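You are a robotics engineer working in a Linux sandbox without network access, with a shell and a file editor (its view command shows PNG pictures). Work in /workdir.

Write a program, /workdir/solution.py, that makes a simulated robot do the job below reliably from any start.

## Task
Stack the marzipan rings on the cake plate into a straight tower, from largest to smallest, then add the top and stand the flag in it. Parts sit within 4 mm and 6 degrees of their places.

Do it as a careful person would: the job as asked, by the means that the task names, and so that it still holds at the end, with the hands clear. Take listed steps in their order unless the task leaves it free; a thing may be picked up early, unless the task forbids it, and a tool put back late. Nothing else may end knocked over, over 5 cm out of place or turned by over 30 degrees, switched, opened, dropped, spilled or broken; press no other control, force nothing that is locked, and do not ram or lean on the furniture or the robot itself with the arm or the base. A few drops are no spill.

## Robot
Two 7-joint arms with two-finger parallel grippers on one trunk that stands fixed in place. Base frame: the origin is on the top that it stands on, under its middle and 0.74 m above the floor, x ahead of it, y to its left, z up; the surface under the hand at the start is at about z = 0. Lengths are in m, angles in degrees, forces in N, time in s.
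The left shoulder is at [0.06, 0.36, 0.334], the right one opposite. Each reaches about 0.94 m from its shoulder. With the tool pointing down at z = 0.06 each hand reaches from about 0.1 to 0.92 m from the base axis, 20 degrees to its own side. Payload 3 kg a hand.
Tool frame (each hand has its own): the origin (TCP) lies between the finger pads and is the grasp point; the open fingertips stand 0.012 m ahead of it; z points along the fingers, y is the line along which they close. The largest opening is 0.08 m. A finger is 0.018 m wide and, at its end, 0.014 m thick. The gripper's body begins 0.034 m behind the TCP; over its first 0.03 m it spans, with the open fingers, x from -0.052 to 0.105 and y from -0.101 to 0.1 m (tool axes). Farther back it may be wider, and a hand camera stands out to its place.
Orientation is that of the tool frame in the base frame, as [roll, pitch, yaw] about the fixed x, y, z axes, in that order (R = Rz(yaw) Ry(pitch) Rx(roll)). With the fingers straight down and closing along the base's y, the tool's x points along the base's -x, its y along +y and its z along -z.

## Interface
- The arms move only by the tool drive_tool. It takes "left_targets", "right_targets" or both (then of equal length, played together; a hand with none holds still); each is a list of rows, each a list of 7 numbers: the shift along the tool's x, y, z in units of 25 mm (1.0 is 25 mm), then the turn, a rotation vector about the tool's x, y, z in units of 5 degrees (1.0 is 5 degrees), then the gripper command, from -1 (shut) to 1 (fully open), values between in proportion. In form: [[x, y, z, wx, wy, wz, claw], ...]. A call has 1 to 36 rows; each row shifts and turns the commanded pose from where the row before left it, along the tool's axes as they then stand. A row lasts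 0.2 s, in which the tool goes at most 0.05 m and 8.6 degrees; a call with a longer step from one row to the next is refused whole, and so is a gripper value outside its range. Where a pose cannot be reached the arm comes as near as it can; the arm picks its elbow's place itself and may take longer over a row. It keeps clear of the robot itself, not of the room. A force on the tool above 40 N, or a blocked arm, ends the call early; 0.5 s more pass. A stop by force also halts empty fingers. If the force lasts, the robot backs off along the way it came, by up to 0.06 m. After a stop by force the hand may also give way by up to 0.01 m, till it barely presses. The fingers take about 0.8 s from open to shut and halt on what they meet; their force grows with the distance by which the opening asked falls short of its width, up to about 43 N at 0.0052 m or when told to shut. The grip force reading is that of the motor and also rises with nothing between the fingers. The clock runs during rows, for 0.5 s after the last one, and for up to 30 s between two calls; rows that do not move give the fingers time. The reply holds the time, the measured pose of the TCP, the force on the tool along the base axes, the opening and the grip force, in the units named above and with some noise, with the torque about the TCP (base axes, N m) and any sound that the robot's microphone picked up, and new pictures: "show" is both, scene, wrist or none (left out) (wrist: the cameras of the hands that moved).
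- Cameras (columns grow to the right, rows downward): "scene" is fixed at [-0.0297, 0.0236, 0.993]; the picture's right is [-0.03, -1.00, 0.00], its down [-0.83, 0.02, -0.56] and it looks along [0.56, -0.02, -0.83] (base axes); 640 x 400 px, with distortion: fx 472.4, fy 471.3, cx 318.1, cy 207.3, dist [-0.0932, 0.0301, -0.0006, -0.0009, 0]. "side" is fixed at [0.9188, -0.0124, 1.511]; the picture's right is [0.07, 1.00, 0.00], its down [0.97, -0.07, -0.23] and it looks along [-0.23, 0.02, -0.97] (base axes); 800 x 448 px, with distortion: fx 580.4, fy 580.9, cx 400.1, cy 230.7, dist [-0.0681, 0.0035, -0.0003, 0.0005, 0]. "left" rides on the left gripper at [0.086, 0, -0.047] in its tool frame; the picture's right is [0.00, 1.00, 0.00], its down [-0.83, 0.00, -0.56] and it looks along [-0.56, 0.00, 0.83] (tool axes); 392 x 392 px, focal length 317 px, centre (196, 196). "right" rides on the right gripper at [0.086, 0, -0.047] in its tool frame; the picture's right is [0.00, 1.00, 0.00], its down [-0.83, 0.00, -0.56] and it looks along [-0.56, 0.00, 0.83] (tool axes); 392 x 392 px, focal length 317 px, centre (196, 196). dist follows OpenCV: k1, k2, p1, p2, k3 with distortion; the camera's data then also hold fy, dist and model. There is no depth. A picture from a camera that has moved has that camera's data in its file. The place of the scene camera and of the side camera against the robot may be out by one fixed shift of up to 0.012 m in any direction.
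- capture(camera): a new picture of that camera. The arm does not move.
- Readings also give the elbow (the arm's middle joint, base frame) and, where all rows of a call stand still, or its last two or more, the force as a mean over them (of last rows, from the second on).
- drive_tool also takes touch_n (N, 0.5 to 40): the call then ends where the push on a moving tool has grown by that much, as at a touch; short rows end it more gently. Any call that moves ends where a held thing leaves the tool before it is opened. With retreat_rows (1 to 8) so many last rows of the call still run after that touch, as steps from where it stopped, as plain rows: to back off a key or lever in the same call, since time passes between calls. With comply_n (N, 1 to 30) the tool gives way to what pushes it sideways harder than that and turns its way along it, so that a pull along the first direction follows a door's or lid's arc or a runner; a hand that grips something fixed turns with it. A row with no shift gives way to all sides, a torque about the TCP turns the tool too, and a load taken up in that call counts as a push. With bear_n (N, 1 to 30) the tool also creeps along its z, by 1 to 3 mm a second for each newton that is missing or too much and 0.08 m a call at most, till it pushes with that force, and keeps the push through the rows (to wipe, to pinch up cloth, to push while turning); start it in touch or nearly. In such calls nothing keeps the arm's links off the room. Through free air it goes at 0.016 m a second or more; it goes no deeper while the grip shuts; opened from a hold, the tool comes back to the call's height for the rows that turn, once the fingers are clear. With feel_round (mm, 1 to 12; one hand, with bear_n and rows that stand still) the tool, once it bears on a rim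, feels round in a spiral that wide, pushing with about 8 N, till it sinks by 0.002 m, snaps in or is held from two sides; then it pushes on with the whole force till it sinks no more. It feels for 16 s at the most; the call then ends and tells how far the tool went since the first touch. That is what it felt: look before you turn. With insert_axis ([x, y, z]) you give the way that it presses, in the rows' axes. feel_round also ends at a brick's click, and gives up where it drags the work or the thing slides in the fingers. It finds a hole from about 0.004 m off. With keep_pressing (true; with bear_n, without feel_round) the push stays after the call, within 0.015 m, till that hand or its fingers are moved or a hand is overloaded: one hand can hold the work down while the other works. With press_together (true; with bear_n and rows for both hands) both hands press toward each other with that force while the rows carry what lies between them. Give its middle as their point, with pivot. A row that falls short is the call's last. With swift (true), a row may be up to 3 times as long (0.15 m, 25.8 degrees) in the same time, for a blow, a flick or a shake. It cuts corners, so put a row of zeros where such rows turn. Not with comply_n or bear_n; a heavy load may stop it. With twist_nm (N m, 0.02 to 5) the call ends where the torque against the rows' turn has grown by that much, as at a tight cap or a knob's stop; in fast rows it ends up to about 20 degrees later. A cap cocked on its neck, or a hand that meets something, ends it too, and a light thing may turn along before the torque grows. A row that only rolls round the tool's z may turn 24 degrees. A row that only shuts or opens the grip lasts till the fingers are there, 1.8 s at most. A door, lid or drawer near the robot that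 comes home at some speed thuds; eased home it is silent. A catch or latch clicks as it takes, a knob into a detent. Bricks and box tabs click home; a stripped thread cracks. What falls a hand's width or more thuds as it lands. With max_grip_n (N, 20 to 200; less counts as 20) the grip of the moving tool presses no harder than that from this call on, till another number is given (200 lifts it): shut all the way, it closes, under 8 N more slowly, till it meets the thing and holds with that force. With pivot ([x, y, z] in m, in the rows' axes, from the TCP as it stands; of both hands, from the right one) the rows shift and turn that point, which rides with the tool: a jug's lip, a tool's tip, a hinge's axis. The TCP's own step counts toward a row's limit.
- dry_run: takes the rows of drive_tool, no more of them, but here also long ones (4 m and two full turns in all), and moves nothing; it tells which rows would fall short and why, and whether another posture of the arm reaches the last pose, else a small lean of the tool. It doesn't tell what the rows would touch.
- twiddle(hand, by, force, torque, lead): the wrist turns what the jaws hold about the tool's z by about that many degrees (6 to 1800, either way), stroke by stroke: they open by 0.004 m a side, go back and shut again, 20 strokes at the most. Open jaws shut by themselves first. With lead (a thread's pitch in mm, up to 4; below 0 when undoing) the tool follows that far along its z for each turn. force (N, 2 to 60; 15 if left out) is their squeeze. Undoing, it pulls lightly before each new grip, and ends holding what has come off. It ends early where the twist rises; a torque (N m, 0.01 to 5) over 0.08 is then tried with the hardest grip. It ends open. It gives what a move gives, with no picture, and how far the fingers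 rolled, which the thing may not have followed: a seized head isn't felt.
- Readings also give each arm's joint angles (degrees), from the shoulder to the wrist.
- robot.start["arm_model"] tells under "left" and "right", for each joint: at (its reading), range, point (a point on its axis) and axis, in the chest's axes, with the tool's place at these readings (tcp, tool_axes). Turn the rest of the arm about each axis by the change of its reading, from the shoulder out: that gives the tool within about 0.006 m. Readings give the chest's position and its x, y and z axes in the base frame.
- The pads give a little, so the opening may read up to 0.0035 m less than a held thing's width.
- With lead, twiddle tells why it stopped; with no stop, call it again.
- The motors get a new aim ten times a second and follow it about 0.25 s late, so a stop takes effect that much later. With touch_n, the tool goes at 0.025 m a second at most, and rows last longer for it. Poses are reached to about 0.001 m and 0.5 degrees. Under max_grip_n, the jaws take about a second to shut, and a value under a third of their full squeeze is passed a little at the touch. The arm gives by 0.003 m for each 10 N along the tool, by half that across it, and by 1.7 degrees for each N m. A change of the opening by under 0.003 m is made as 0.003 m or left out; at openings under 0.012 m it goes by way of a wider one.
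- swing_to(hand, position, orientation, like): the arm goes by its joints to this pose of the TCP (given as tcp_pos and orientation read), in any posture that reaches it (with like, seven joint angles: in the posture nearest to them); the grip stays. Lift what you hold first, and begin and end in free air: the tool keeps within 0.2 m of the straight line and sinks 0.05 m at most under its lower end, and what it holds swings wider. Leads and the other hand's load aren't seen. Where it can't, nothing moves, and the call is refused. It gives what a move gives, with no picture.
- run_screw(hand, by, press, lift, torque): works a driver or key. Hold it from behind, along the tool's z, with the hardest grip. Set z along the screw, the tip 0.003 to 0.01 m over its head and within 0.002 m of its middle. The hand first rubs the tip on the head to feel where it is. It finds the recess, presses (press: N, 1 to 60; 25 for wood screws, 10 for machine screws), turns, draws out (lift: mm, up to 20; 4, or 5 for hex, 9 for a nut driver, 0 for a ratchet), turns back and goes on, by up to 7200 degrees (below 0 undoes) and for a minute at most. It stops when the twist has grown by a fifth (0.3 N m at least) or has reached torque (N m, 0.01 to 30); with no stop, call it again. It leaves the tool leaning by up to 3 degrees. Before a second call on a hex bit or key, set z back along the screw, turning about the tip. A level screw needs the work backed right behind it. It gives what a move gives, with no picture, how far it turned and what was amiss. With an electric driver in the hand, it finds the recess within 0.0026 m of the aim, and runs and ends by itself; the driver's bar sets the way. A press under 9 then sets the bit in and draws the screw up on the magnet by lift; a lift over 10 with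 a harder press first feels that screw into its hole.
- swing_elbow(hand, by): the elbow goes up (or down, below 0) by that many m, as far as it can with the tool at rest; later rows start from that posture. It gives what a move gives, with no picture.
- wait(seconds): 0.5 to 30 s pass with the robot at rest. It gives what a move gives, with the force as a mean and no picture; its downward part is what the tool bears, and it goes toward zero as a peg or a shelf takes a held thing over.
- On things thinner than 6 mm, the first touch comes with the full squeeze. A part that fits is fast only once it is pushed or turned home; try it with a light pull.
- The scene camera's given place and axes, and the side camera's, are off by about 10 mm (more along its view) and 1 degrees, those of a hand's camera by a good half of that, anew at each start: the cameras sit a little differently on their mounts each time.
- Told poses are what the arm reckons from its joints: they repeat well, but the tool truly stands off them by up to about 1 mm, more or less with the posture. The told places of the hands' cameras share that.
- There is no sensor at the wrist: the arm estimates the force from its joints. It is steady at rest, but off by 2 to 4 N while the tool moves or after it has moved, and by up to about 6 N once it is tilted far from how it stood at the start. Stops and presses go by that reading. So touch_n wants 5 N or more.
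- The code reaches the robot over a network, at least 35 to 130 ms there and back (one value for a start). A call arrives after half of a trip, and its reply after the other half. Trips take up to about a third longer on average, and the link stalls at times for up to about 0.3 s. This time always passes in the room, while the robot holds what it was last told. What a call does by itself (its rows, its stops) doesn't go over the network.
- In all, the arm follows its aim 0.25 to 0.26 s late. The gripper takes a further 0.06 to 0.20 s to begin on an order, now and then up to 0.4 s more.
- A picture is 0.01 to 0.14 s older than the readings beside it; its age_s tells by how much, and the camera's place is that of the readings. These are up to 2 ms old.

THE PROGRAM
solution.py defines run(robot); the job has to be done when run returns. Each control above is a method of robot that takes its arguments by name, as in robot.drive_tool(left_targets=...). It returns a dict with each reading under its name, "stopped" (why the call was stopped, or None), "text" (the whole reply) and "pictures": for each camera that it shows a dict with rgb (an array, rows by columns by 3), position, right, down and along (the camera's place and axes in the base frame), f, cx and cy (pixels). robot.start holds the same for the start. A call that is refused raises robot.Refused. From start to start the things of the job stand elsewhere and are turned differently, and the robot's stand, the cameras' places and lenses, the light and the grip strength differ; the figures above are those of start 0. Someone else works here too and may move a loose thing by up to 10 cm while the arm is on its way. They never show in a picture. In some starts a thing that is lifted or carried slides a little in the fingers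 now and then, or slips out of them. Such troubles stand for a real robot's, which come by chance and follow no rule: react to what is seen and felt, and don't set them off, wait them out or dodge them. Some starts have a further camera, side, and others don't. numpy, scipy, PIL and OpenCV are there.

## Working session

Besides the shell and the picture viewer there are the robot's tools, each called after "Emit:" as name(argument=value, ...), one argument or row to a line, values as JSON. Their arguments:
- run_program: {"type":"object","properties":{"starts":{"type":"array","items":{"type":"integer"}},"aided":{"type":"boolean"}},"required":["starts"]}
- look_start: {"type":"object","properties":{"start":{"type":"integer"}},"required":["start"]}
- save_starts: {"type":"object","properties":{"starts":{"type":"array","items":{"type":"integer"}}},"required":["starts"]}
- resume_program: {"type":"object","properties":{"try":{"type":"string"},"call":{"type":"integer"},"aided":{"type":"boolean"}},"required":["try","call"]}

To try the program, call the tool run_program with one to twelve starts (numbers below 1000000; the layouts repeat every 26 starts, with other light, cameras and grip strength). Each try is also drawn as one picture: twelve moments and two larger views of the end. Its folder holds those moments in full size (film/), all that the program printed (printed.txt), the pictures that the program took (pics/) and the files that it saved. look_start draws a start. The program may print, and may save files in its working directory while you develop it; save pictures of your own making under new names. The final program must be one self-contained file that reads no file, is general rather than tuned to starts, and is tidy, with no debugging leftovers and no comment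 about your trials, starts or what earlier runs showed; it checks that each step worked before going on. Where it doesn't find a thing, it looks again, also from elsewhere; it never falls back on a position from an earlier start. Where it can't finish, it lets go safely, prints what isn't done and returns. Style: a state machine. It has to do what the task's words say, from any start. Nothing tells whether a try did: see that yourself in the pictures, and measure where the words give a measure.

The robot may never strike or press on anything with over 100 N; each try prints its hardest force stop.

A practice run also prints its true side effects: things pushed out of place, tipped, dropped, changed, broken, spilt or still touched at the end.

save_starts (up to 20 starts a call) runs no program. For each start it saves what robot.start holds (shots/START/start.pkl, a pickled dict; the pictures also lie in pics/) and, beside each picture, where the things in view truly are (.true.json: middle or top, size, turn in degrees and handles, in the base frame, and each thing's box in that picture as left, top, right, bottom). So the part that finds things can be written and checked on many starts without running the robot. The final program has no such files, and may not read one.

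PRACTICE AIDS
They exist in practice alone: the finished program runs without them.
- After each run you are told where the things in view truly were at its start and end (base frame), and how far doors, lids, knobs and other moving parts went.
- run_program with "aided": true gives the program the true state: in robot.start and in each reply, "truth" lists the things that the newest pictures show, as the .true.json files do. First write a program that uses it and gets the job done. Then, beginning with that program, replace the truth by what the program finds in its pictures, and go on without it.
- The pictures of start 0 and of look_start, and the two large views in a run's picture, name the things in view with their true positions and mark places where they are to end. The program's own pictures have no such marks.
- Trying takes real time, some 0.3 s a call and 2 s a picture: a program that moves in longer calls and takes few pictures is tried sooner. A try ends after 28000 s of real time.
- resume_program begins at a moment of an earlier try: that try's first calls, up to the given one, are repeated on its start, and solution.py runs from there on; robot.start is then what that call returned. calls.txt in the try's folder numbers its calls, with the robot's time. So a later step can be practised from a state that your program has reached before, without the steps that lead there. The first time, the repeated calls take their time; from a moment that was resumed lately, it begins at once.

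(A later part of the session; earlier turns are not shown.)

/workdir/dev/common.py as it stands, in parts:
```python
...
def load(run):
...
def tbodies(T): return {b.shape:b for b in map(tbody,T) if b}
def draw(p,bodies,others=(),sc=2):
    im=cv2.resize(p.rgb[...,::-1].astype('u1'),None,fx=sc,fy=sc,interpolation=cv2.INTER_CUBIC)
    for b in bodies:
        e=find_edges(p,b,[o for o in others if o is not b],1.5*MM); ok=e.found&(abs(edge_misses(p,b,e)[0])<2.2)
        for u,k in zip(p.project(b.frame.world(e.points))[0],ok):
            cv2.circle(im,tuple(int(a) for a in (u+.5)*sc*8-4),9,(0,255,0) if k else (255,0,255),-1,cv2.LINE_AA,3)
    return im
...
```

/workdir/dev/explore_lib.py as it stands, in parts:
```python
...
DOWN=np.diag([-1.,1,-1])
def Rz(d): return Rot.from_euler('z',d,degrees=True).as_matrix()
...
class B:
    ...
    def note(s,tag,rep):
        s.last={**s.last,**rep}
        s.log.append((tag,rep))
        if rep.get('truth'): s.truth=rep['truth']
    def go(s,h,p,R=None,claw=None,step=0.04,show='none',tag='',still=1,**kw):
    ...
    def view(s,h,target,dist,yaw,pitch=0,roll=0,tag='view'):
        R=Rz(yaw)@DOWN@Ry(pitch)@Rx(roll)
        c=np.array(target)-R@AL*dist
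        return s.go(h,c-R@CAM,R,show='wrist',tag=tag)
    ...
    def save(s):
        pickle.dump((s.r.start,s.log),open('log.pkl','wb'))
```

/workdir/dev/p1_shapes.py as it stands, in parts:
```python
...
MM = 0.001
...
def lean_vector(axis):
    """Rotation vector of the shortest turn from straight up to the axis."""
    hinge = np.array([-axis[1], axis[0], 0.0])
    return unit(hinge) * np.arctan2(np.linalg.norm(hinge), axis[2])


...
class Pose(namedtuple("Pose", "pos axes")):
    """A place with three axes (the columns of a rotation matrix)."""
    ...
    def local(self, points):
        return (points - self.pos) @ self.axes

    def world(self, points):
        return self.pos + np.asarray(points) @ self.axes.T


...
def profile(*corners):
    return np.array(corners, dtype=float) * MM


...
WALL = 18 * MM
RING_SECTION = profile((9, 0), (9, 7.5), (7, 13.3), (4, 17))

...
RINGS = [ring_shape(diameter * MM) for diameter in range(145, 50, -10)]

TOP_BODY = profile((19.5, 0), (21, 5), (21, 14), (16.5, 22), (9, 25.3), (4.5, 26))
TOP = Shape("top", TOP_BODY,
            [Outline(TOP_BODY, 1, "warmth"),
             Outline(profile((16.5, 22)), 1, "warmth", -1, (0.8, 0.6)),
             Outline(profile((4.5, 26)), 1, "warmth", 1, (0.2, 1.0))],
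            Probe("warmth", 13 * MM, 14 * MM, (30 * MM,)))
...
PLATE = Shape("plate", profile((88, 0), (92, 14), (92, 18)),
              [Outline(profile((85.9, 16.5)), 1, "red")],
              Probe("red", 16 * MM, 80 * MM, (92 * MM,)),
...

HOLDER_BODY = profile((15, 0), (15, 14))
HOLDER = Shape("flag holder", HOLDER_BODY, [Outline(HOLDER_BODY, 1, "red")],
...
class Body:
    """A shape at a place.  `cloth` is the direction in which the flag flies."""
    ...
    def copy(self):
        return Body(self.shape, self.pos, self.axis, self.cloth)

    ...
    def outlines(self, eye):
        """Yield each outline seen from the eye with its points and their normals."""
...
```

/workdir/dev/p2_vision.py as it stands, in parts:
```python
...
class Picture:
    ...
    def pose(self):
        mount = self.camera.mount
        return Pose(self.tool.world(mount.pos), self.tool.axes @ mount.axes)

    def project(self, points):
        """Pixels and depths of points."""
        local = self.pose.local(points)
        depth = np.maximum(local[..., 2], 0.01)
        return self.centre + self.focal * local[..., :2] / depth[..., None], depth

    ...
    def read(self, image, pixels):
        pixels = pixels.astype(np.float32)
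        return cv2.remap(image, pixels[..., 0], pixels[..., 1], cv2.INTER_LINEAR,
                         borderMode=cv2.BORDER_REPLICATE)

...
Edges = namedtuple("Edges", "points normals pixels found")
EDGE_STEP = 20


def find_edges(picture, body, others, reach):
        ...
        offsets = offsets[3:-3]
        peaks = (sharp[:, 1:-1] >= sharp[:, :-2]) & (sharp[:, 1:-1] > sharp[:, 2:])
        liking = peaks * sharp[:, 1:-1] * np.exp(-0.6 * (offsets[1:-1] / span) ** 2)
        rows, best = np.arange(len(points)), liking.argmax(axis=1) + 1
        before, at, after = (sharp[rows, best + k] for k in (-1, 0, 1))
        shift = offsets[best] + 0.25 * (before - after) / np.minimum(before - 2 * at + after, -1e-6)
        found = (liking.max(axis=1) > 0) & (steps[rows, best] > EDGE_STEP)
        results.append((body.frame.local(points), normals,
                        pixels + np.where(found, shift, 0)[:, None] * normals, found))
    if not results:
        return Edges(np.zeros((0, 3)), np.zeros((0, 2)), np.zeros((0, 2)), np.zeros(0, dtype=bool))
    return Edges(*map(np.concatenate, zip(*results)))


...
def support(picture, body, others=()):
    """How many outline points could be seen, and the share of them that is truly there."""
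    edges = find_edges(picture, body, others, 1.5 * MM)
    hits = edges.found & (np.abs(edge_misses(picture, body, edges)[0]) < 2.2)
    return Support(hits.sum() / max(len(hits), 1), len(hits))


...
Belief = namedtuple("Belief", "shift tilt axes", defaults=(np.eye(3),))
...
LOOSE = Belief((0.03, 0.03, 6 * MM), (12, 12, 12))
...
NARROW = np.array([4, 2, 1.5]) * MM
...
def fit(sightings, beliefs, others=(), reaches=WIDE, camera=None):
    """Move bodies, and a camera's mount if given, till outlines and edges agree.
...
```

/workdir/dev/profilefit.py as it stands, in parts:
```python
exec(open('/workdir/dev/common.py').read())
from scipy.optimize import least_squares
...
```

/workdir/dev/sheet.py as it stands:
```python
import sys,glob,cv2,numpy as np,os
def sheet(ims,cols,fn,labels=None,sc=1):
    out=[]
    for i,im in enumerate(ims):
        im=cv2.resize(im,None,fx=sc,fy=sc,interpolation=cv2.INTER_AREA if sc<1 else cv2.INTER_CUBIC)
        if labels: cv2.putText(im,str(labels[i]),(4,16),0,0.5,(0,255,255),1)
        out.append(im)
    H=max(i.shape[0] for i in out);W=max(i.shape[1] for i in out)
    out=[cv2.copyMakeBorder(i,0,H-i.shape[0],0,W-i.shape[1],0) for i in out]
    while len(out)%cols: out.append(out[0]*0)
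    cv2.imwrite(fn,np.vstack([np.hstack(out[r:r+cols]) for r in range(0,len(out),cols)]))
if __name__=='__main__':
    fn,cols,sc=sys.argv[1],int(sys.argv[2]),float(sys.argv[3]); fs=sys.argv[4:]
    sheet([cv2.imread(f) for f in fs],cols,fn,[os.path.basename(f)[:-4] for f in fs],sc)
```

```bash
cd /workdir; python3 - <<'E'
import re
s=open('dev/p1_shapes.py').read()
s=s.replace("RING_SECTION = profile((9, 0), (9, 7.5), (7, 13.3), (4, 17))","RING_SECTION = profile((7, 0), (8.6, 1.1), (8.8, 9), (8.5, 11.7), (7.2, 14), (5.9, 16.1), (3, 17))")
s=s.replace("TOP_BODY = profile((19.5, 0), (21, 5), (21, 14), (16.5, 22), (9, 25.3), (4.5, 26))","TOP_BODY = profile((19, 0), (20.5, 1), (21, 6), (21, 13), (20.3, 17), (16, 23), (8.5, 26.3), (4.5, 27))")
s=s.replace("profile((16.5, 22)), 1","profile((16.9, 22)), 1").replace("profile((4.5, 26)), 1","profile((4.5, 27.3)), 1")
s=s.replace("profile((85.9, 16.5))","profile((85.5, 17.5))").replace("profile((15, 0), (15, 14))","profile((14, 0.5), (14, 15))")
open('dev/p1_shapes.py','w').write(s)
s=open('dev/p2_vision.py').read()
s=s.replace("EDGE_STEP = 20\n","EDGE_STEP = 20\nEDGE_BLOOM = 0.3\n").replace("np.where(found, shift, 0)","np.where(found, shift - EDGE_BLOOM, 0)")
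open('dev/p2_vision.py','w').write(s)
s=open('dev/common.py').read()
s+='''
def use_mounts(cams):
    M=pickle.load(open('/workdir/v/mounts.pkl','rb'))
    for c in cams.values():
        k=tuple(np.round(c.told.pos,7))
        if k in M: c.mount=Pose(*M[k]); c.doubt=MM
'''
open('dev/common.py','w').write(s)
E
cat > /tmp/a.py <<'E'
exec(open('/workdir/dev/common.py').read())
st,cams,P=load('005_start9'); use_mounts(cams)
by={p.tag:p for p in P}
T=tbodies(st['truth']); ims=[];labs=[]
for i,sh in enumerate(RINGS+[TOP]):
    b=T[sh].copy(); b.pos[2]=.0112
    out=[]
    for tags in (['look%d'%i],['above%d'%i],['look%d'%i,'above%d'%i]):
        c=b.copy(); fit([(by[t],c) for t in tags],{c:LOOSE},[o for o in T.values() if o.shape is not sh]); out.append(f'{(c.pos-b.pos)*1000} {c.tilt:.1f}')
    print(sh.name,*out)
    p=by['lift%d'%i]; h=c.copy(); h.pos=h.pos+[0,0,.04]; l0=p.tool.local(h.pos)
    for t in('lift','over','near'):
        p=by[t+str(i)]
        d=Body(sh,p.tool.world(l0),-p.tool.axes[:,2])
        fit([(p,d)],{d:Belief((.005,.005,.005),(8,8,8))},reaches=NARROW)
        print('    ',t,l0*1000,p.tool.local(d.pos)*1000,np.degrees(lean_vector(d.axis)@p.tool.axes),support(p,d), 'truth',p.tool.local(np.array([o['centre'] for o in p.truth if (sh is TOP and 'top' in o['name']) or (o['name']=='marzipan ring' and abs(o['size'][0]/2-sh.radius)<.002)][0]))*1000)
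        if t!='over' and i in(0,3,7,8,9,10): ims.append(draw(p,[d],sc=1)); labs.append(p.tag)
sheet(ims,4,'v/a.png',labs)
E
python3 /tmp/a.py
```

```text
145 mm ring [0.01 0.73 0.15] 0.8 [ 1.13  0.73 -0.77] 1.2 [ 0.23  0.74 -0.03] 0.8
     lift [-0.35 64.15 14.49] [ 0.21 63.9  14.87] [-1.22 -0.19 -0.01] Support(share=np.float64(1.0), count=32) truth [-0.07 63.4   5.66]
     over [-0.35 64.15 14.49] [ 0.07 63.85 14.87] [-1.2  -1.19  0.  ] Support(share=np.float64(0.9705882352941176), count=34) truth [ 0.23 63.18  6.04]
     near [-0.35 64.15 14.49] [ 0.83 64.52 16.05] [-1.41  0.71 -0.01] Support(share=np.float64(0.9722222222222222), count=36) truth [ 0.49 63.28  6.09]
135 mm ring [-0.42 -0.21  1.1 ] 0.2 [ 0.51 -0.23  0.44] 0.7 [-0.33 -0.26  1.21] 0.3
     lift [  0.29 -58.88  12.41] [ -0.39 -59.98  15.67] [ 0.16 -0.76 -0.  ] Support(share=np.float64(0.8723404255319149), count=47) truth [ -0.03 -58.61   6.82]
     over [  0.29 -58.88  12.41] [  3.56 -59.73  11.73] [-0.02  1.9   0.  ] Support(share=np.float64(0.8292682926829268), count=41) truth [  0.03 -58.58   6.09]
     near [  0.29 -58.88  12.41] [ -1.13 -58.92  15.91] [-0.92 -1.6  -0.01] Support(share=np.float64(0.4444444444444444), count=45) truth [  0.16 -58.01   6.24]
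125 mm ring [0.58 1.1  0.26] 0.8 [1.7  0.58 0.1 ] 1.2 [0.62 0.95 0.66] 0.6
     lift [-1.27 54.37 13.43] [-1.19 53.68 13.96] [-1.16 -0.99  0.  ] Support(share=np.float64(0.9696969696969697), count=33) truth [-0.64 52.41  6.29]
     over [-1.27 54.37 13.43] [-1.31 53.35 13.94] [-1.39 -1.06 -0.  ] Support(share=np.float64(0.8787878787878788), count=33) truth [-1.08 52.76  5.86]
     near [-1.27 54.37 13.43] [-0.35 55.6  14.  ] [-3.26  0.15  0.  ] Support(share=np.float64(0.5555555555555556), count=36) truth [-0.48 53.61  5.87]
115 mm ring [0.73 0.2  0.93] 0.4 [0.85 0.4  0.48] 0.4 [0.95 0.28 0.45] 0.6
     lift [ -0.59 -48.16  14.13] [ -1.04 -49.66  16.07] [-0.02 -0.15 -0.  ] Support(share=np.float64(0.8431372549019608), count=51) truth [  0.36 -48.42   6.78]
     over [ -0.59 -48.16  14.13] [ -1.53 -48.82  16.11] [-0.83 -0.92  0.  ] Support(share=np.float64(0.8333333333333334), count=48) truth [ -0.26 -48.56   6.31]
     near [ -0.59 -48.16  14.13] [ -0.97 -48.87  15.41] [-1.5  -0.79 -0.  ] Support(share=np.float64(0.7083333333333334), count=48) truth [  0.19 -48.11   6.36]
105 mm ring [ 0.35 -0.2   1.03] 0.8 [ 0.64 -0.43  0.74] 0.7 [ 0.55 -0.28  0.77] 0.9
     lift [-1.36 43.12 13.31] [-1.06 43.72 14.07] [-0.35 -1.1   0.  ] Support(share=np.float64(1.0), count=33) truth [-0.81 43.4   6.28]
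     over [-1.36 43.12 13.31] [-1.05 43.94 13.89] [-1.18 -1.14  0.  ] Support(share=np.float64(0.8235294117647058), count=34) truth [-0.64 42.89  6.24]
     near [-1.36 43.12 13.31] [-1.44 44.22 14.15] [-0.97 -1.14  0.  ] Support(share=np.float64(0.8529411764705882), count=34) truth [-0.85 42.89  6.34]
95 mm ring [0.01 0.2  0.91] 0.5 [ 0.63 -0.04  0.31] 0.9 [0.27 0.12 0.66] 0.6
     lift [ -0.11 -37.72  14.04] [ -1.45 -39.67  16.27] [2.41 1.63 0.01] Support(share=np.float64(0.7894736842105263), count=57) truth [  0.19 -37.82   5.9 ]
     over [ -0.11 -37.72  14.04] [ -1.44 -38.03  15.  ] [-0.2  0.4  0. ] Support(share=np.float64(0.5849056603773585), count=53) truth [  0.42 -38.44   5.37]
     near [ -0.11 -37.72  14.04] [ -4.73 -38.47  17.39] [-0.33 -3.32 -0.  ] Support(share=np.float64(0.6607142857142857), count=56) truth [ -0.06 -38.03   5.9 ]
85 mm ring [-0.18  0.51  0.78] 1.4 [0.27 0.48 0.46] 1.4 [0.01 0.5  0.65] 1.3
     lift [-0.56 33.77 13.2 ] [-0.98 33.79 15.55] [-1.22  0.66 -0.01] Support(share=np.float64(0.7142857142857143), count=49) truth [-0.51 32.29  7.04]
     over [-0.56 33.77 13.2 ] [-1.9  30.16 14.49] [ 5.9  -1.1   0.02] Support(share=np.float64(0.625), count=48) truth [-0.1  32.72  6.78]
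     near [-0.56 33.77 13.2 ] [-1.   35.05 13.98] [-4.83 -1.41 -0.01] Support(share=np.float64(0.5531914893617021), count=47) truth [-0.2  33.37  6.57]
75 mm ring [-0.17  0.01  1.72] 0.8 [ 0.98 -0.3   0.62] 1.3 [ 0.41 -0.08  1.12] 0.9
     lift [ -0.26 -28.27  12.71] [ -2.15 -26.77  15.27] [-1.9  -1.73 -0.01] Support(share=np.float64(0.8103448275862069), count=58) truth [  0.19 -28.19   7.04]
     over [ -0.26 -28.27  12.71] [ -2.99 -27.55  16.37] [-0.47 -1.03 -0.  ] Support(share=np.float64(0.71875), count=64) truth [  0.52 -27.35   6.48]
     near [ -0.26 -28.27  12.71] [ -4.11 -28.14  17.19] [-0.51 -3.77 -0.01] Support(share=np.float64(0.5970149253731343), count=67) truth [  0.01 -27.91   6.52]
65 mm ring [0.5  0.78 0.42] 2.2 [0.94 0.94 0.41] 1.8 [0.64 0.87 0.54] 1.7
     lift [-0.26  1.39 13.75] [-3.56  0.21 15.77] [-0.54 -1.7   0.  ] Support(share=np.float64(0.6101694915254238), count=59) truth [ 0.39 -0.49  5.5 ]
     over [-0.26  1.39 13.75] [-3.07 -0.17 15.35] [ 0.11 -1.62  0.  ] Support(share=np.float64(0.75), count=56) truth [0.03 0.15 6.2 ]
     near [-0.26  1.39 13.75] [-3.16  0.8  13.65] [-1.85 -5.75  0.01] Support(share=np.float64(0.4915254237288136), count=59) truth [ 0.35 -0.23  5.5 ]
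55 mm ring [ 0.22 -0.21  0.51] 2.5 [ 0.8  -0.59  0.05] 2.5 [ 0.47 -0.44  0.31] 2.4
     lift [-0.37 -0.04 13.79] [-4.29 -0.65 16.74] [-0.09 -2.78  0.  ] Support(share=np.float64(0.532258064516129), count=62) truth [ 0.1 -0.6  6.3]
     over [-0.37 -0.04 13.79] [-4.42 -0.61 16.84] [ 0.14 -3.92  0.01] Support(share=np.float64(0.49230769230769234), count=65) truth [0.65 0.35 6.4 ]
     near [-0.37 -0.04 13.79] [-3.52 -0.08 16.21] [-1.21 -3.64  0.  ] Support(share=np.float64(0.5079365079365079), count=63) truth [0.51 0.11 6.5 ]
top [0.01 0.1  0.41] 0.4 [-0.01  0.13  0.45] 0.4 [-0.01  0.02  0.55] 0.4
     lift [-0.34  0.07 14.34] [-0.89  0.04 12.82] [ 0.08 -0.15  0.  ] Support(share=np.float64(1.0), count=24) truth [ 0.69 -0.12  0.1 ]
     over [-0.34  0.07 14.34] [-0.64 -0.39 12.7 ] [1.05 0.08 0.  ] Support(share=np.float64(1.0), count=25) truth [ 0.13 -0.93  0.41]
     near [-0.34  0.07 14.34] [-0.69 -0.38 12.79] [ 0.53 -0.28 -0.  ] Support(share=np.float64(1.0), count=24) truth [-0.11 -0.49  0.6 ]
```

View /workdir/v/a.png

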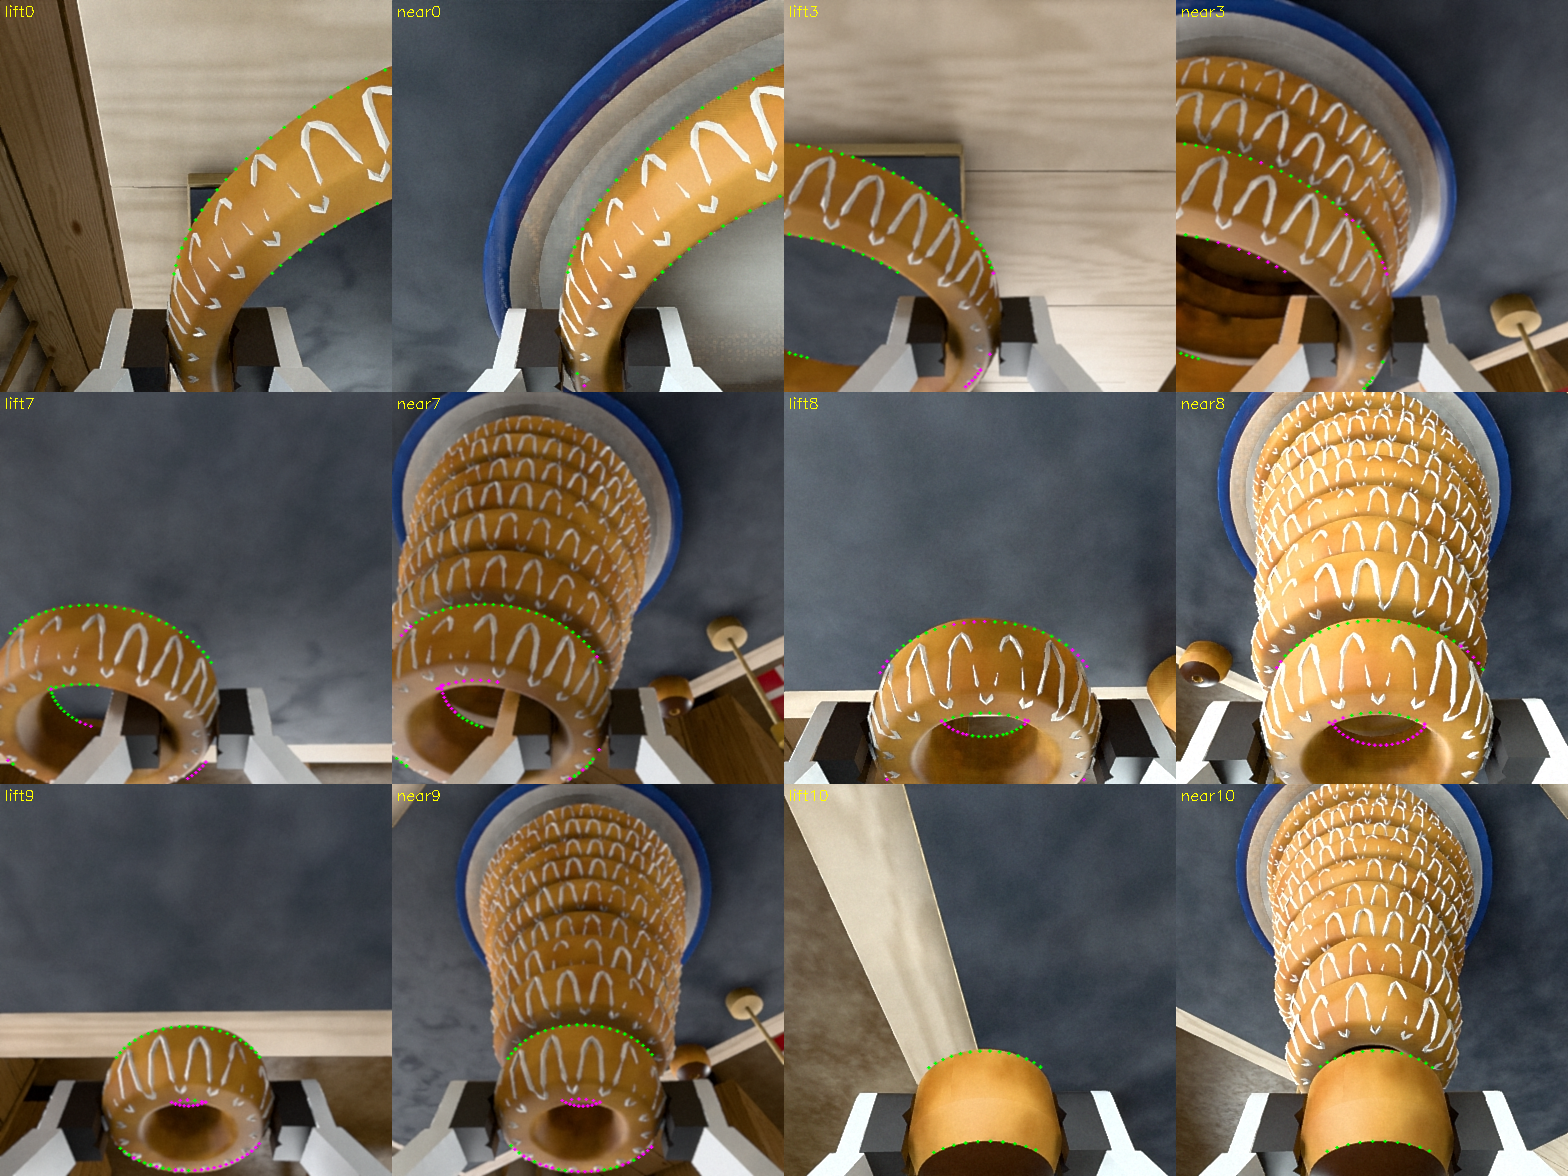

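```bash
cd /workdir; cat > /tmp/a.py <<'E'
exec(open('/workdir/dev/common.py').read())
st,cams,P=load('005_start9'); use_mounts(cams)
by={p.tag:p for p in P}
T=tbodies(st['truth']); ims=[];labs=[]
def ov(p,b,box,sc):
    x0,y0,x1,y1=box
    im=cv2.resize(np.clip(p.rgb[y0:y1,x0:x1,::-1]*1.2,0,255).astype('u1'),None,fx=sc,fy=sc,interpolation=cv2.INTER_CUBIC)
    for o,pts,n in b.outlines(p.pose.pos):
        for u in p.project(pts)[0]: cv2.circle(im,tuple(int(a) for a in (u+.5-[x0,y0])*sc*8-4),12,(0,255,0),-1,cv2.LINE_AA,3)
    return im
for i in (8,9):
    sh=RINGS[i]; b=T[sh].copy(); b.pos[2]=.0112
    fit([(by['look%d'%i],b)],{b:LEVEL})
    for t in('look','above'):
        p=by[t+str(i)]; c=p.project(b.middle)[0].astype(int); r=60 if t=='look' else 100
        ims.append(ov(p,b,(c[0]-r,c[1]-r,c[0]+r,c[1]+r),5 if t=='look' else 3))
    p=by['lift%d'%i]; l=p.tool.local(b.pos+[0,0,.04]); l[1]=0
    ims.append(ov(p,Body(sh,p.tool.world(l)),(76,200,316,392),2.5))
sheet(ims,3,'v/a.png')
E
python3 /tmp/a.py
```

```text
(no output)
```

View /workdir/v/a.png

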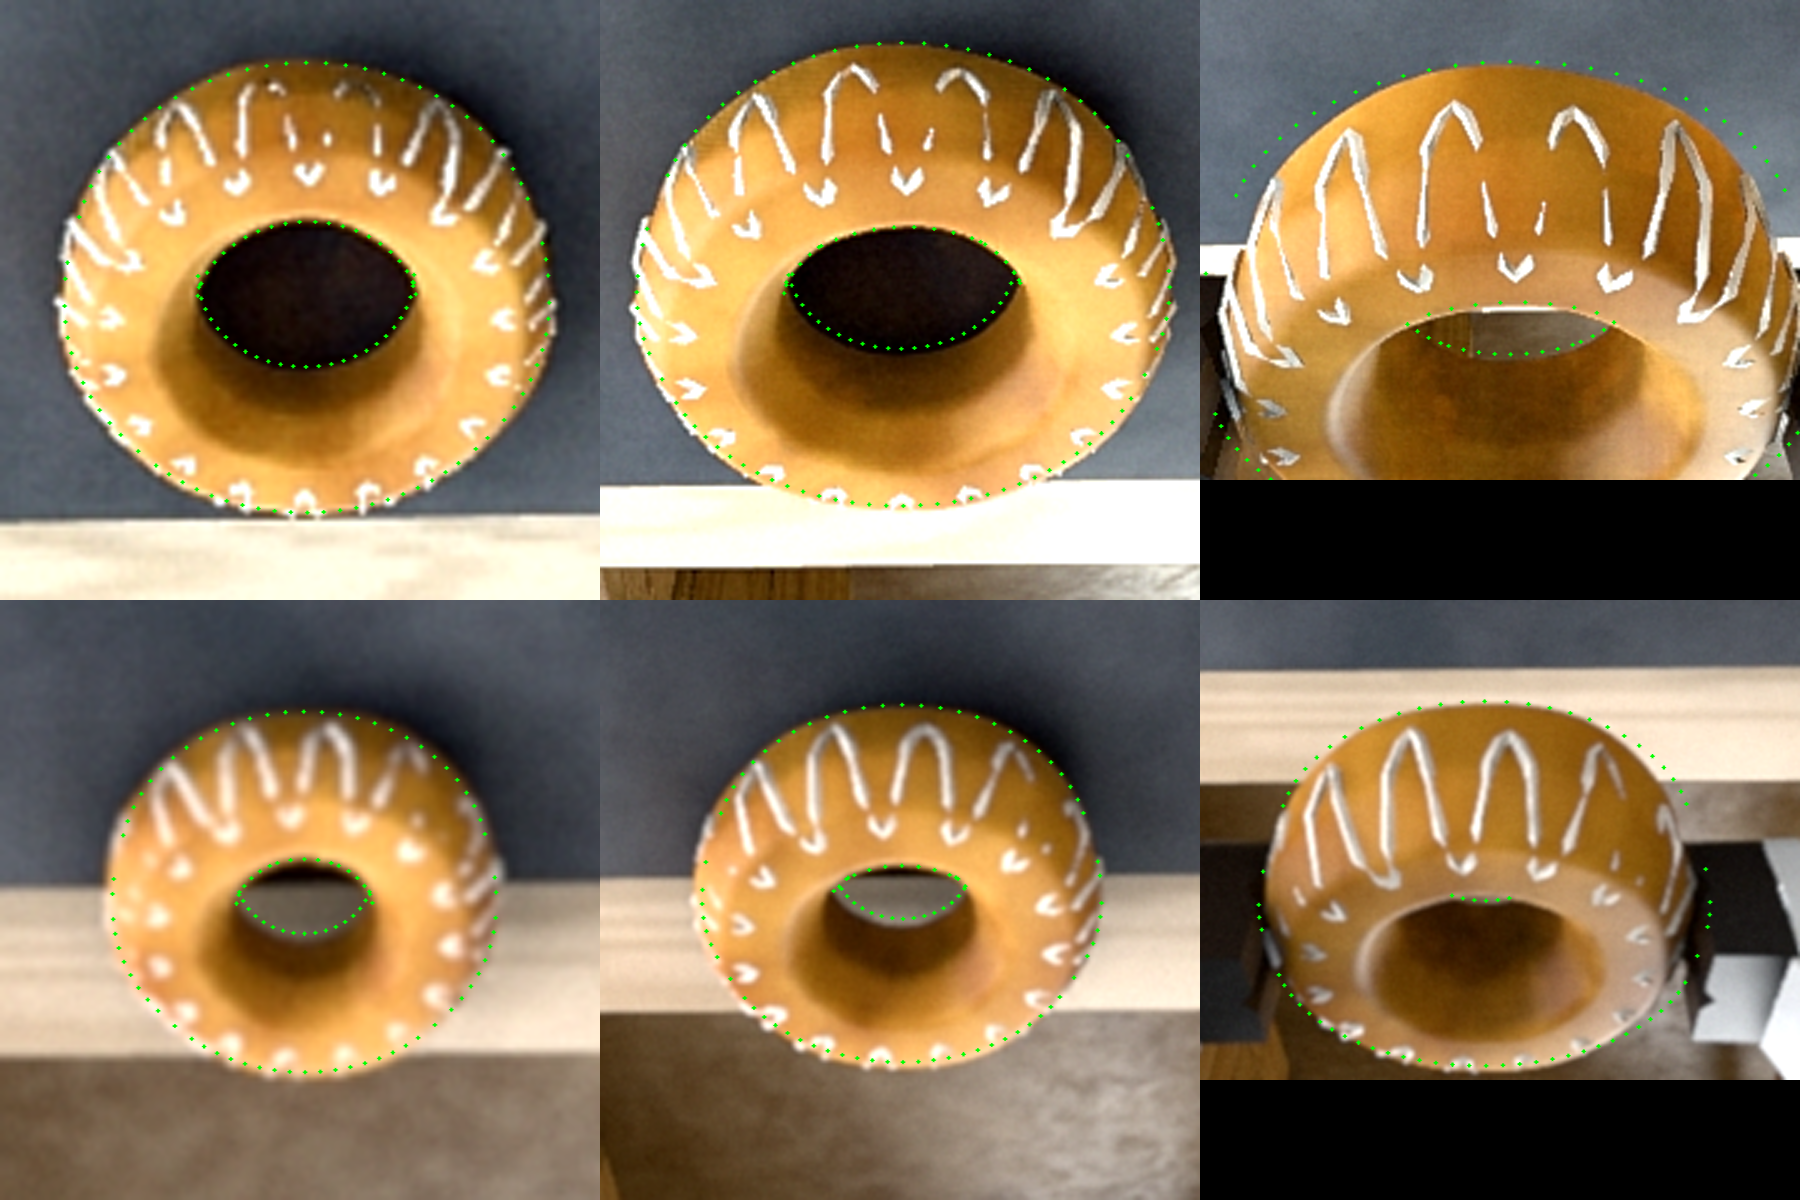

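```bash
cd /workdir; cat > /tmp/a.py <<'E'
exec(open('/workdir/dev/common.py').read())
st,cams,P=load('005_start9'); use_mounts(cams)
by={p.tag:p for p in P}
ims=[];labs=[]
def ov(p,b,box,sc):
    x0,y0,x1,y1=box
    im=cv2.resize(np.clip(p.rgb[y0:y1,x0:x1,::-1]*1.1,0,255).astype('u1'),None,fx=sc,fy=sc,interpolation=cv2.INTER_CUBIC)
    for o,pts,n in b.outlines(p.pose.pos):
        for u in p.project(pts)[0]: cv2.circle(im,tuple(int(a) for a in (u+.5-[x0,y0])*sc*8-4),12,(0,255,0),-1,cv2.LINE_AA,3)
    return im
for i,sh in enumerate(RINGS+[TOP]):
    ps=[by['check%d'%i],by['checkb%d'%i]]
    b0=tbodies(ps[1].truth)[sh]; b0.pos[2]=.022+.017*i
    out=[]
    for pp in (ps[:1],ps[1:],ps):
        b=b0.copy(); fit([(p,b) for p in pp],{b:Belief((.005,.005,.002),(3,3,3))},reaches=NARROW); out.append(f'{(b.pos-b0.pos)*1000} {b.tilt:.1f} {support(pp[0],b).share:.2f}')
    print(sh.name,*out)
    if i>=7:
      for p in ps:
        c=p.project(b.middle)[0].astype(int); r=70
        ims.append(ov(p,b,(c[0]-r,c[1]-r,c[0]+r,c[1]+r),3)); labs.append(p.tag)
sheet(ims,4,'v/a.png',labs)
E
python3 /tmp/a.py; tail -5 runs/005_start9/calls.txt | cut -c1-300; grep -il "dent\|squash" -r runs/005_start9/*.txt; python3 - <<'E'
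import pickle
st,log=pickle.load(open('/workdir/runs/005_start9/log.pkl','rb'))
for t,r in log:
    if t=='shut': print(r['text'][:100].replace('\n',' | '), r['left_finger_gap'],r['right_finger_gap'],r['left_grasp_force'],r['right_grasp_force'])
print([r for t,r in log if t=='shut'][8]['text'])
print(log[-3][1]['truth'])
E
```

```text
145 mm ring [ 5.96 -0.37 -6.29] 4.1 0.85 [ 1.42 -1.36 -0.68] 2.9 0.66 [ 1.42 -1.04 -1.  ] 2.8 0.44
135 mm ring [ 2.51 -0.28 -2.7 ] 2.6 0.81 [ 1.82  1.17 -0.02] 1.4 0.72 [ 1.73  0.44 -0.99] 1.5 0.71
125 mm ring [-0.02  1.04  0.41] 1.2 0.67 [-0.27  0.95  0.36] 1.0 0.59 [-0.12  0.72  0.81] 0.8 0.69
115 mm ring [ 0.19 -0.03  0.44] 0.8 0.72 [0.23 0.7  0.82] 0.5 0.68 [0.11 0.29 0.6 ] 0.7 0.70
105 mm ring [ 1.54  0.91 -0.8 ] 1.7 0.74 [0.4  0.14 0.5 ] 0.2 0.66 [0.7  0.11 0.72] 0.5 0.72
95 mm ring [0.81 0.18 0.31] 1.1 0.72 [0.25 0.44 0.32] 0.4 0.72 [0.46 0.55 0.78] 0.6 0.71
85 mm ring [ 3.3   0.59 -2.99] 2.2 0.67 [ 0.02  0.03 -1.57] 1.6 0.71 [ 1.01 -0.7  -0.04] 2.6 0.58
75 mm ring [0.51 0.39 1.  ] 0.8 0.63 [ 0.19 -0.18  0.22] 1.0 0.67 [0.49 0.36 1.  ] 0.7 0.62
65 mm ring [ 0.99  1.12 -1.75] 2.0 0.71 [-1.68  1.17 -1.31] 0.8 0.76 [-0.55 -0.12  0.7 ] 0.9 0.68
55 mm ring [ 0.34 -0.42  0.26] 1.3 0.63 [ 0.46 -0.53 -0.01] 1.1 0.64 [ 0.54 -0.74 -0.2 ] 1.5 0.62
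top [ 0.93  1.54 -1.17] 0.4 0.70 [-0.46  1.21 -1.09] 0.5 0.82 [-0.11  0.47  0.39] 0.5 0.69
190 384.2 s drive_tool
191 385.9 s drive_tool
192 387.1 s drive_tool
193 389.7 s drive_tool
194 392.7 s drive_tool
time_s: 53.0 | left_tcp_pos: [0.4511, 0.451, 0.3493] | left_orientation: [-179.9, 0.1, 179.7] | left_conta 0.08 0.0164 0.0 21.1
time_s: 81.7 | left_tcp_pos: [0.4209, 0.2404, 0.026] | left_orientation: [-180.0, 0.0, 179.8] | left_conta 0.0166 0.0296 21.0 0.1
time_s: 109.2 | left_tcp_pos: [0.4483, 0.45, 0.3493] | left_orientation: [180.0, -0.2, -179.9] | left_cont 0.0304 0.0164 0.1 21.0
time_s: 138.2 | left_tcp_pos: [0.3731, 0.4302, 0.0257] | left_orientation: [180.0, 0.0, 179.9] | left_cont 0.0162 0.0304 21.0 0.1
time_s: 167.3 | left_tcp_pos: [0.4487, 0.4492, 0.351] | left_orientation: [179.6, 0.0, -179.8] | left_cont 0.0302 0.0166 0.1 21.1
time_s: 195.2 | left_tcp_pos: [0.6207, 0.4438, 0.0256] | left_orientation: [-179.9, 0.1, -179.9] | left_co 0.0164 0.0304 21.0 0.0
time_s: 224.1 | left_tcp_pos: [0.4504, 0.4508, 0.3487] | left_orientation: [-179.6, -0.1, 180.0] | left_co 0.0304 0.0164 0.1 21.0
time_s: 251.3 | left_tcp_pos: [0.5791, 0.2793, 0.0261] | left_orientation: [-179.7, 0.1, -179.9] | left_co 0.0172 0.03 21.5 0.1
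time_s: 280.0 | left_tcp_pos: [0.4486, 0.4496, 0.3514] | left_orientation: [179.7, -0.1, -179.8] | left_co 0.0312 0.058 0.0 17.7
time_s: 310.9 | left_tcp_pos: [0.6781, 0.2176, 0.0255] | left_orientation: [180.0, 0.0, -180.0] | left_con 0.0506 0.072 20.6 0.2
time_s: 340.9 | left_tcp_pos: [0.4499, 0.4502, 0.3511] | left_orientation: [179.9, -0.2, 179.9] | left_con 0.0646 0.0372 0.0 19.0
time_s: 280.0
left_tcp_pos: [0.4486, 0.4496, 0.3514]
left_orientation: [179.7, -0.1, -179.8]
left_contact_force: [-1.9, -0.7, -2.2]
left_mean force: [-1.57, -0.65, -2.23]
left_torque: [0.1, -0.16, 0.06]
left_finger_gap: 0.0312
left_grasp_force: 0.0
left_joint angles: [-126.6, 51.1, 125.7, 140.1, -40.3, 79.2, 21.6]
left_elbow: [-0.0151, 0.5728, 0.5701]
right_tcp_pos: [0.6381, -0.1268, 0.0255]
right_orientation: [-179.9, 0.0, -180.0]
right_contact_force: [1.3, 3.5, 2.0]
right_mean force: [1.09, 3.39, 2.01]
right_torque: [-0.5, 0.17, 0.03]
right_finger_gap: 0.058
right_grasp_force: 17.7
right_joint angles: [-111.2, -58.9, 129.3, 104.2, 60.8, 49.3, -12.9]
right_elbow: [0.2269, -0.1059, 0.4529]
right joints allow a turn about the tool's z of: [130.0, -210.0]
chest position: [-0.0001, 0.0, 0.334]
chest axes: [[1.0, 0.0, 0.0], [0.0, 1.0, 0.0], [0.0, 0.0, 1.0]]
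[{'name': 'blue-rimmed cake plate', 'centre': [0.471, -0.007, 0.02], 'size': [0.184, 0.184, 0.018], 'yaw': 91.0, 'tilt': 0, 'foot_top_z': [0.011, 0.029]}, {'name': 'marzipan ring', 'centre': [0.467, -0.006, 0.031], 'size': [0.145, 0.145, 0.017], 'yaw': 8.0, 'tilt': 0, 'foot_top_z': [0.022, 0.039]}, {'name': 'marzipan ring', 'centre': [0.467, -0.003, 0.048], 'size': [0.135, 0.135, 0.017], 'yaw': 50.0, 'tilt': 0, 'foot_top_z': [0.039, 0.056]}, {'name': 'marzipan ring', 'centre': [0.466, -0.004, 0.065], 'size': [0.125, 0.125, 0.017], 'yaw': 99.0, 'tilt': 0, 'foot_top_z': [0.056, 0.073]}, {'name': 'marzipan ring', 'centre': [0.469, -0.003, 0.082], 'size': [0.115, 0.115, 0.017], 'yaw': 4.0, 'tilt': 0, 'foot_top_z': [0.073, 0.09]}, {'name': 'marzipan ring', 'centre': [0.467, -0.004, 0.099], 'size': [0.105, 0.105, 0.017], 'yaw': -137.0, 'tilt': 0, 'foot_top_z': [0.09, 0.107]}, {'name': 'marzipan ring', 'centre': [0.469, -0.004, 0.116], 'size': [0.095, 0.095, 0.017], 'yaw': -94.0, 'tilt': 0, 'foot_top_z': [0.107, 0.124]}, {'name': 'marzipan ring', 'centre': [0.469, -0.003, 0.133], 'size': [0.085, 0.085, 0.017], 'yaw': 129.0, 'tilt': 0, 'foot_top_z': [0.124, 0.141]}, {'name': 'marzipan ring', 'centre': [0.469, -0.005, 0.15], 'size': [0.075, 0.075, 0.017], 'yaw': 176.0, 'tilt': 0, 'foot_top_z': [0.141, 0.158]}, {'name': 'marzipan ring', 'centre': [0.467, -0.002, 0.167], 'size': [0.065, 0.065, 0.017], 'yaw': 131.0, 'tilt': 0, 'foot_top_z': [0.158, 0.175]}, {'name': 'marzipan ring', 'centre': [0.468, -0.003, 0.184], 'size': [0.055, 0.055, 0.017], 'yaw': -41.0, 'tilt': 0, 'foot_top_z': [0.175, 0.192]}, {'name': 'marzipan top', 'centre': [0.466, -0.005, 0.205], 'size': [0.042, 0.042, 0.026], 'yaw': -162.0, 'tilt': 0, 'foot_top_z': [0.192, 0.218]}, {'name': 'cake flag', 'centre': [0.465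, 0.018, 0.248], 'size': [0.053, 0.013, 0.106], 'yaw': 91.0, 'tilt': 4, 'foot_top_z': [0.194, 0.303]}, {'name': 'cake board', 'centre': [0.512, -0.003, 0.013], 'size': [0.86, 0.34, 0.025], 'yaw': 90.0, 'tilt': 0, 'foot_top_z': [0.0, 0.025]}, {'name': 'ring cake leaflet', 'centre': [0.175, 0.033, 0.133], 'size': [0.42, 0.193, 0.265], 'yaw': 94.0, 'tilt': 0, 'foot_top_z': [0.0, 0.265]}]
```

View /workdir/v/a.png

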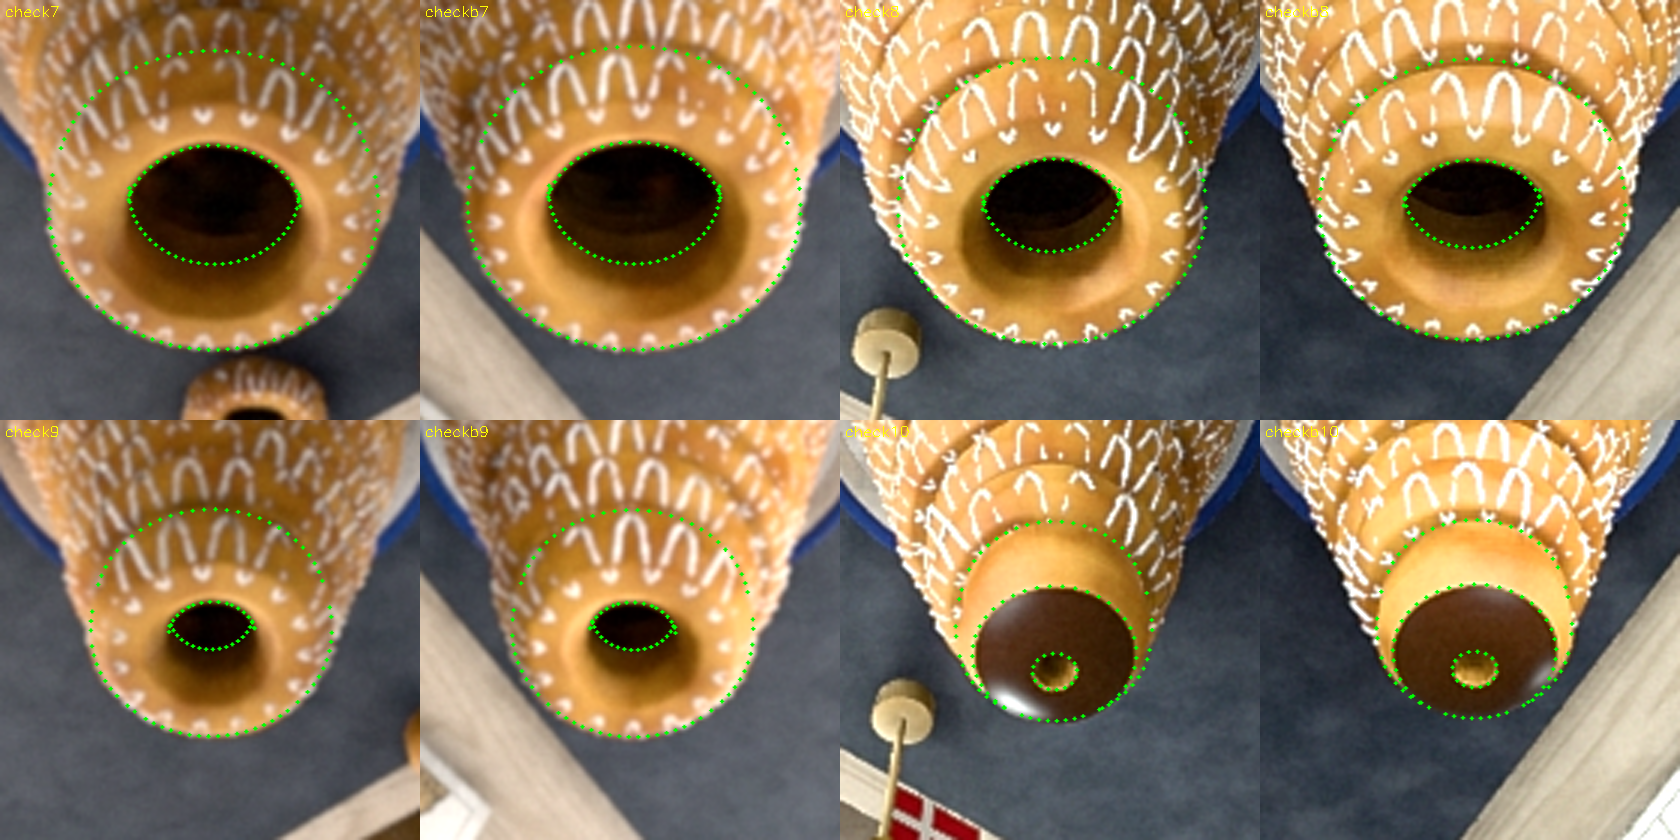

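```bash
cd /workdir; cp solution.py dev/explore_005.py; cat dev/explore_lib.py > solution.py; cat >> solution.py <<'E'
def run(robot):
    b=B(robot)
    def obj(n,d=None): return [o for o in b.truth if n in o['name'] and (d is None or abs(o['size'][0]-d)<.002)][0]
    def get(*n): return np.array(obj(*n)['centre'])
    def trial(h,name,wall,gaps,height=.014,yaw=0,**kw):
        s=1 if h=='right' else -1
        D=obj(*name)['size'][0]; R=Rz(yaw)@DOWN
        r=get(*name); b.go(h,[r[0],r[1],.2],R,claw=-.2 if wall else 1)
        b.view(h,r,.17,yaw,20,tag='before %s'%(name,))
        for gap in gaps:
            r=get(*name); g=r+R@np.array([0,-s*(D/2-.009) if wall else 0,0]); g[2]=.0112+height
            b.go(h,g+[0,0,.04],R); b.go(h,g,R,step=.02)
            rep=b.go(h,g,R,claw=max(-1,gap/.04-1),still=7,tag='shut',**kw)
            print('##',name,'asked',gap,'gap',rep[h+'_finger_gap'],'F',rep[h+'_grasp_force'])
            rep=b.go(h,g+[0,0,.03],R,step=.015,show='wrist',still=5,tag='lift %s %s'%(name,gap))
            print('## lifted',obj(*name)['centre'],obj(*name)['tilt'],'gap',rep[h+'_finger_gap'],'F',rep[h+'_grasp_force'],rep[h+'_mean force'],rep[h+'_torque'])
            b.go(h,g+[0,0,.0005],R,step=.01)
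            b.go(h,g,R,claw=-.2 if wall else 1,still=4)
            b.go(h,g+[0,0,.05],R)
            b.view(h,r,.17,yaw,20,tag='after %s %s'%(name,gap))
        b.go(h,[r[0],r[1],.2],R)
    try:
        b.go('left',[.6,.45,.3],DOWN)
        trial('right',('ring',.145),True,[.018,.017,.016,.015],yaw=0)
        trial('right',('ring',.085),True,[.0175,.0165,0],yaw=0)
        trial('right',('ring',.065),False,[.064,.0625,.061],yaw=0)
        trial('right',('top',),False,[.041,.040,.0385],yaw=80)
        for like in ([0,25,0,125,0,35,0],):
            rep=robot.swing_to(hand='right',position=[.62,-.45,.3],orientation=[180,0,180],like=like); b.note('swing',rep); print(rep['text'])
        trial('left',('ring',.055),False,[0],yaw=0)
        trial('left',('ring',.075),True,[0],yaw=0,max_grip_n=20)
        rep=robot.swing_elbow(hand='left',by=.2); b.note('swing',rep); print(rep['text'])
        print(robot.dry_run(left_targets=[[-16,0,0,0,0,0,1]]))
    finally: b.save()
E
```

```text
(no output)
```

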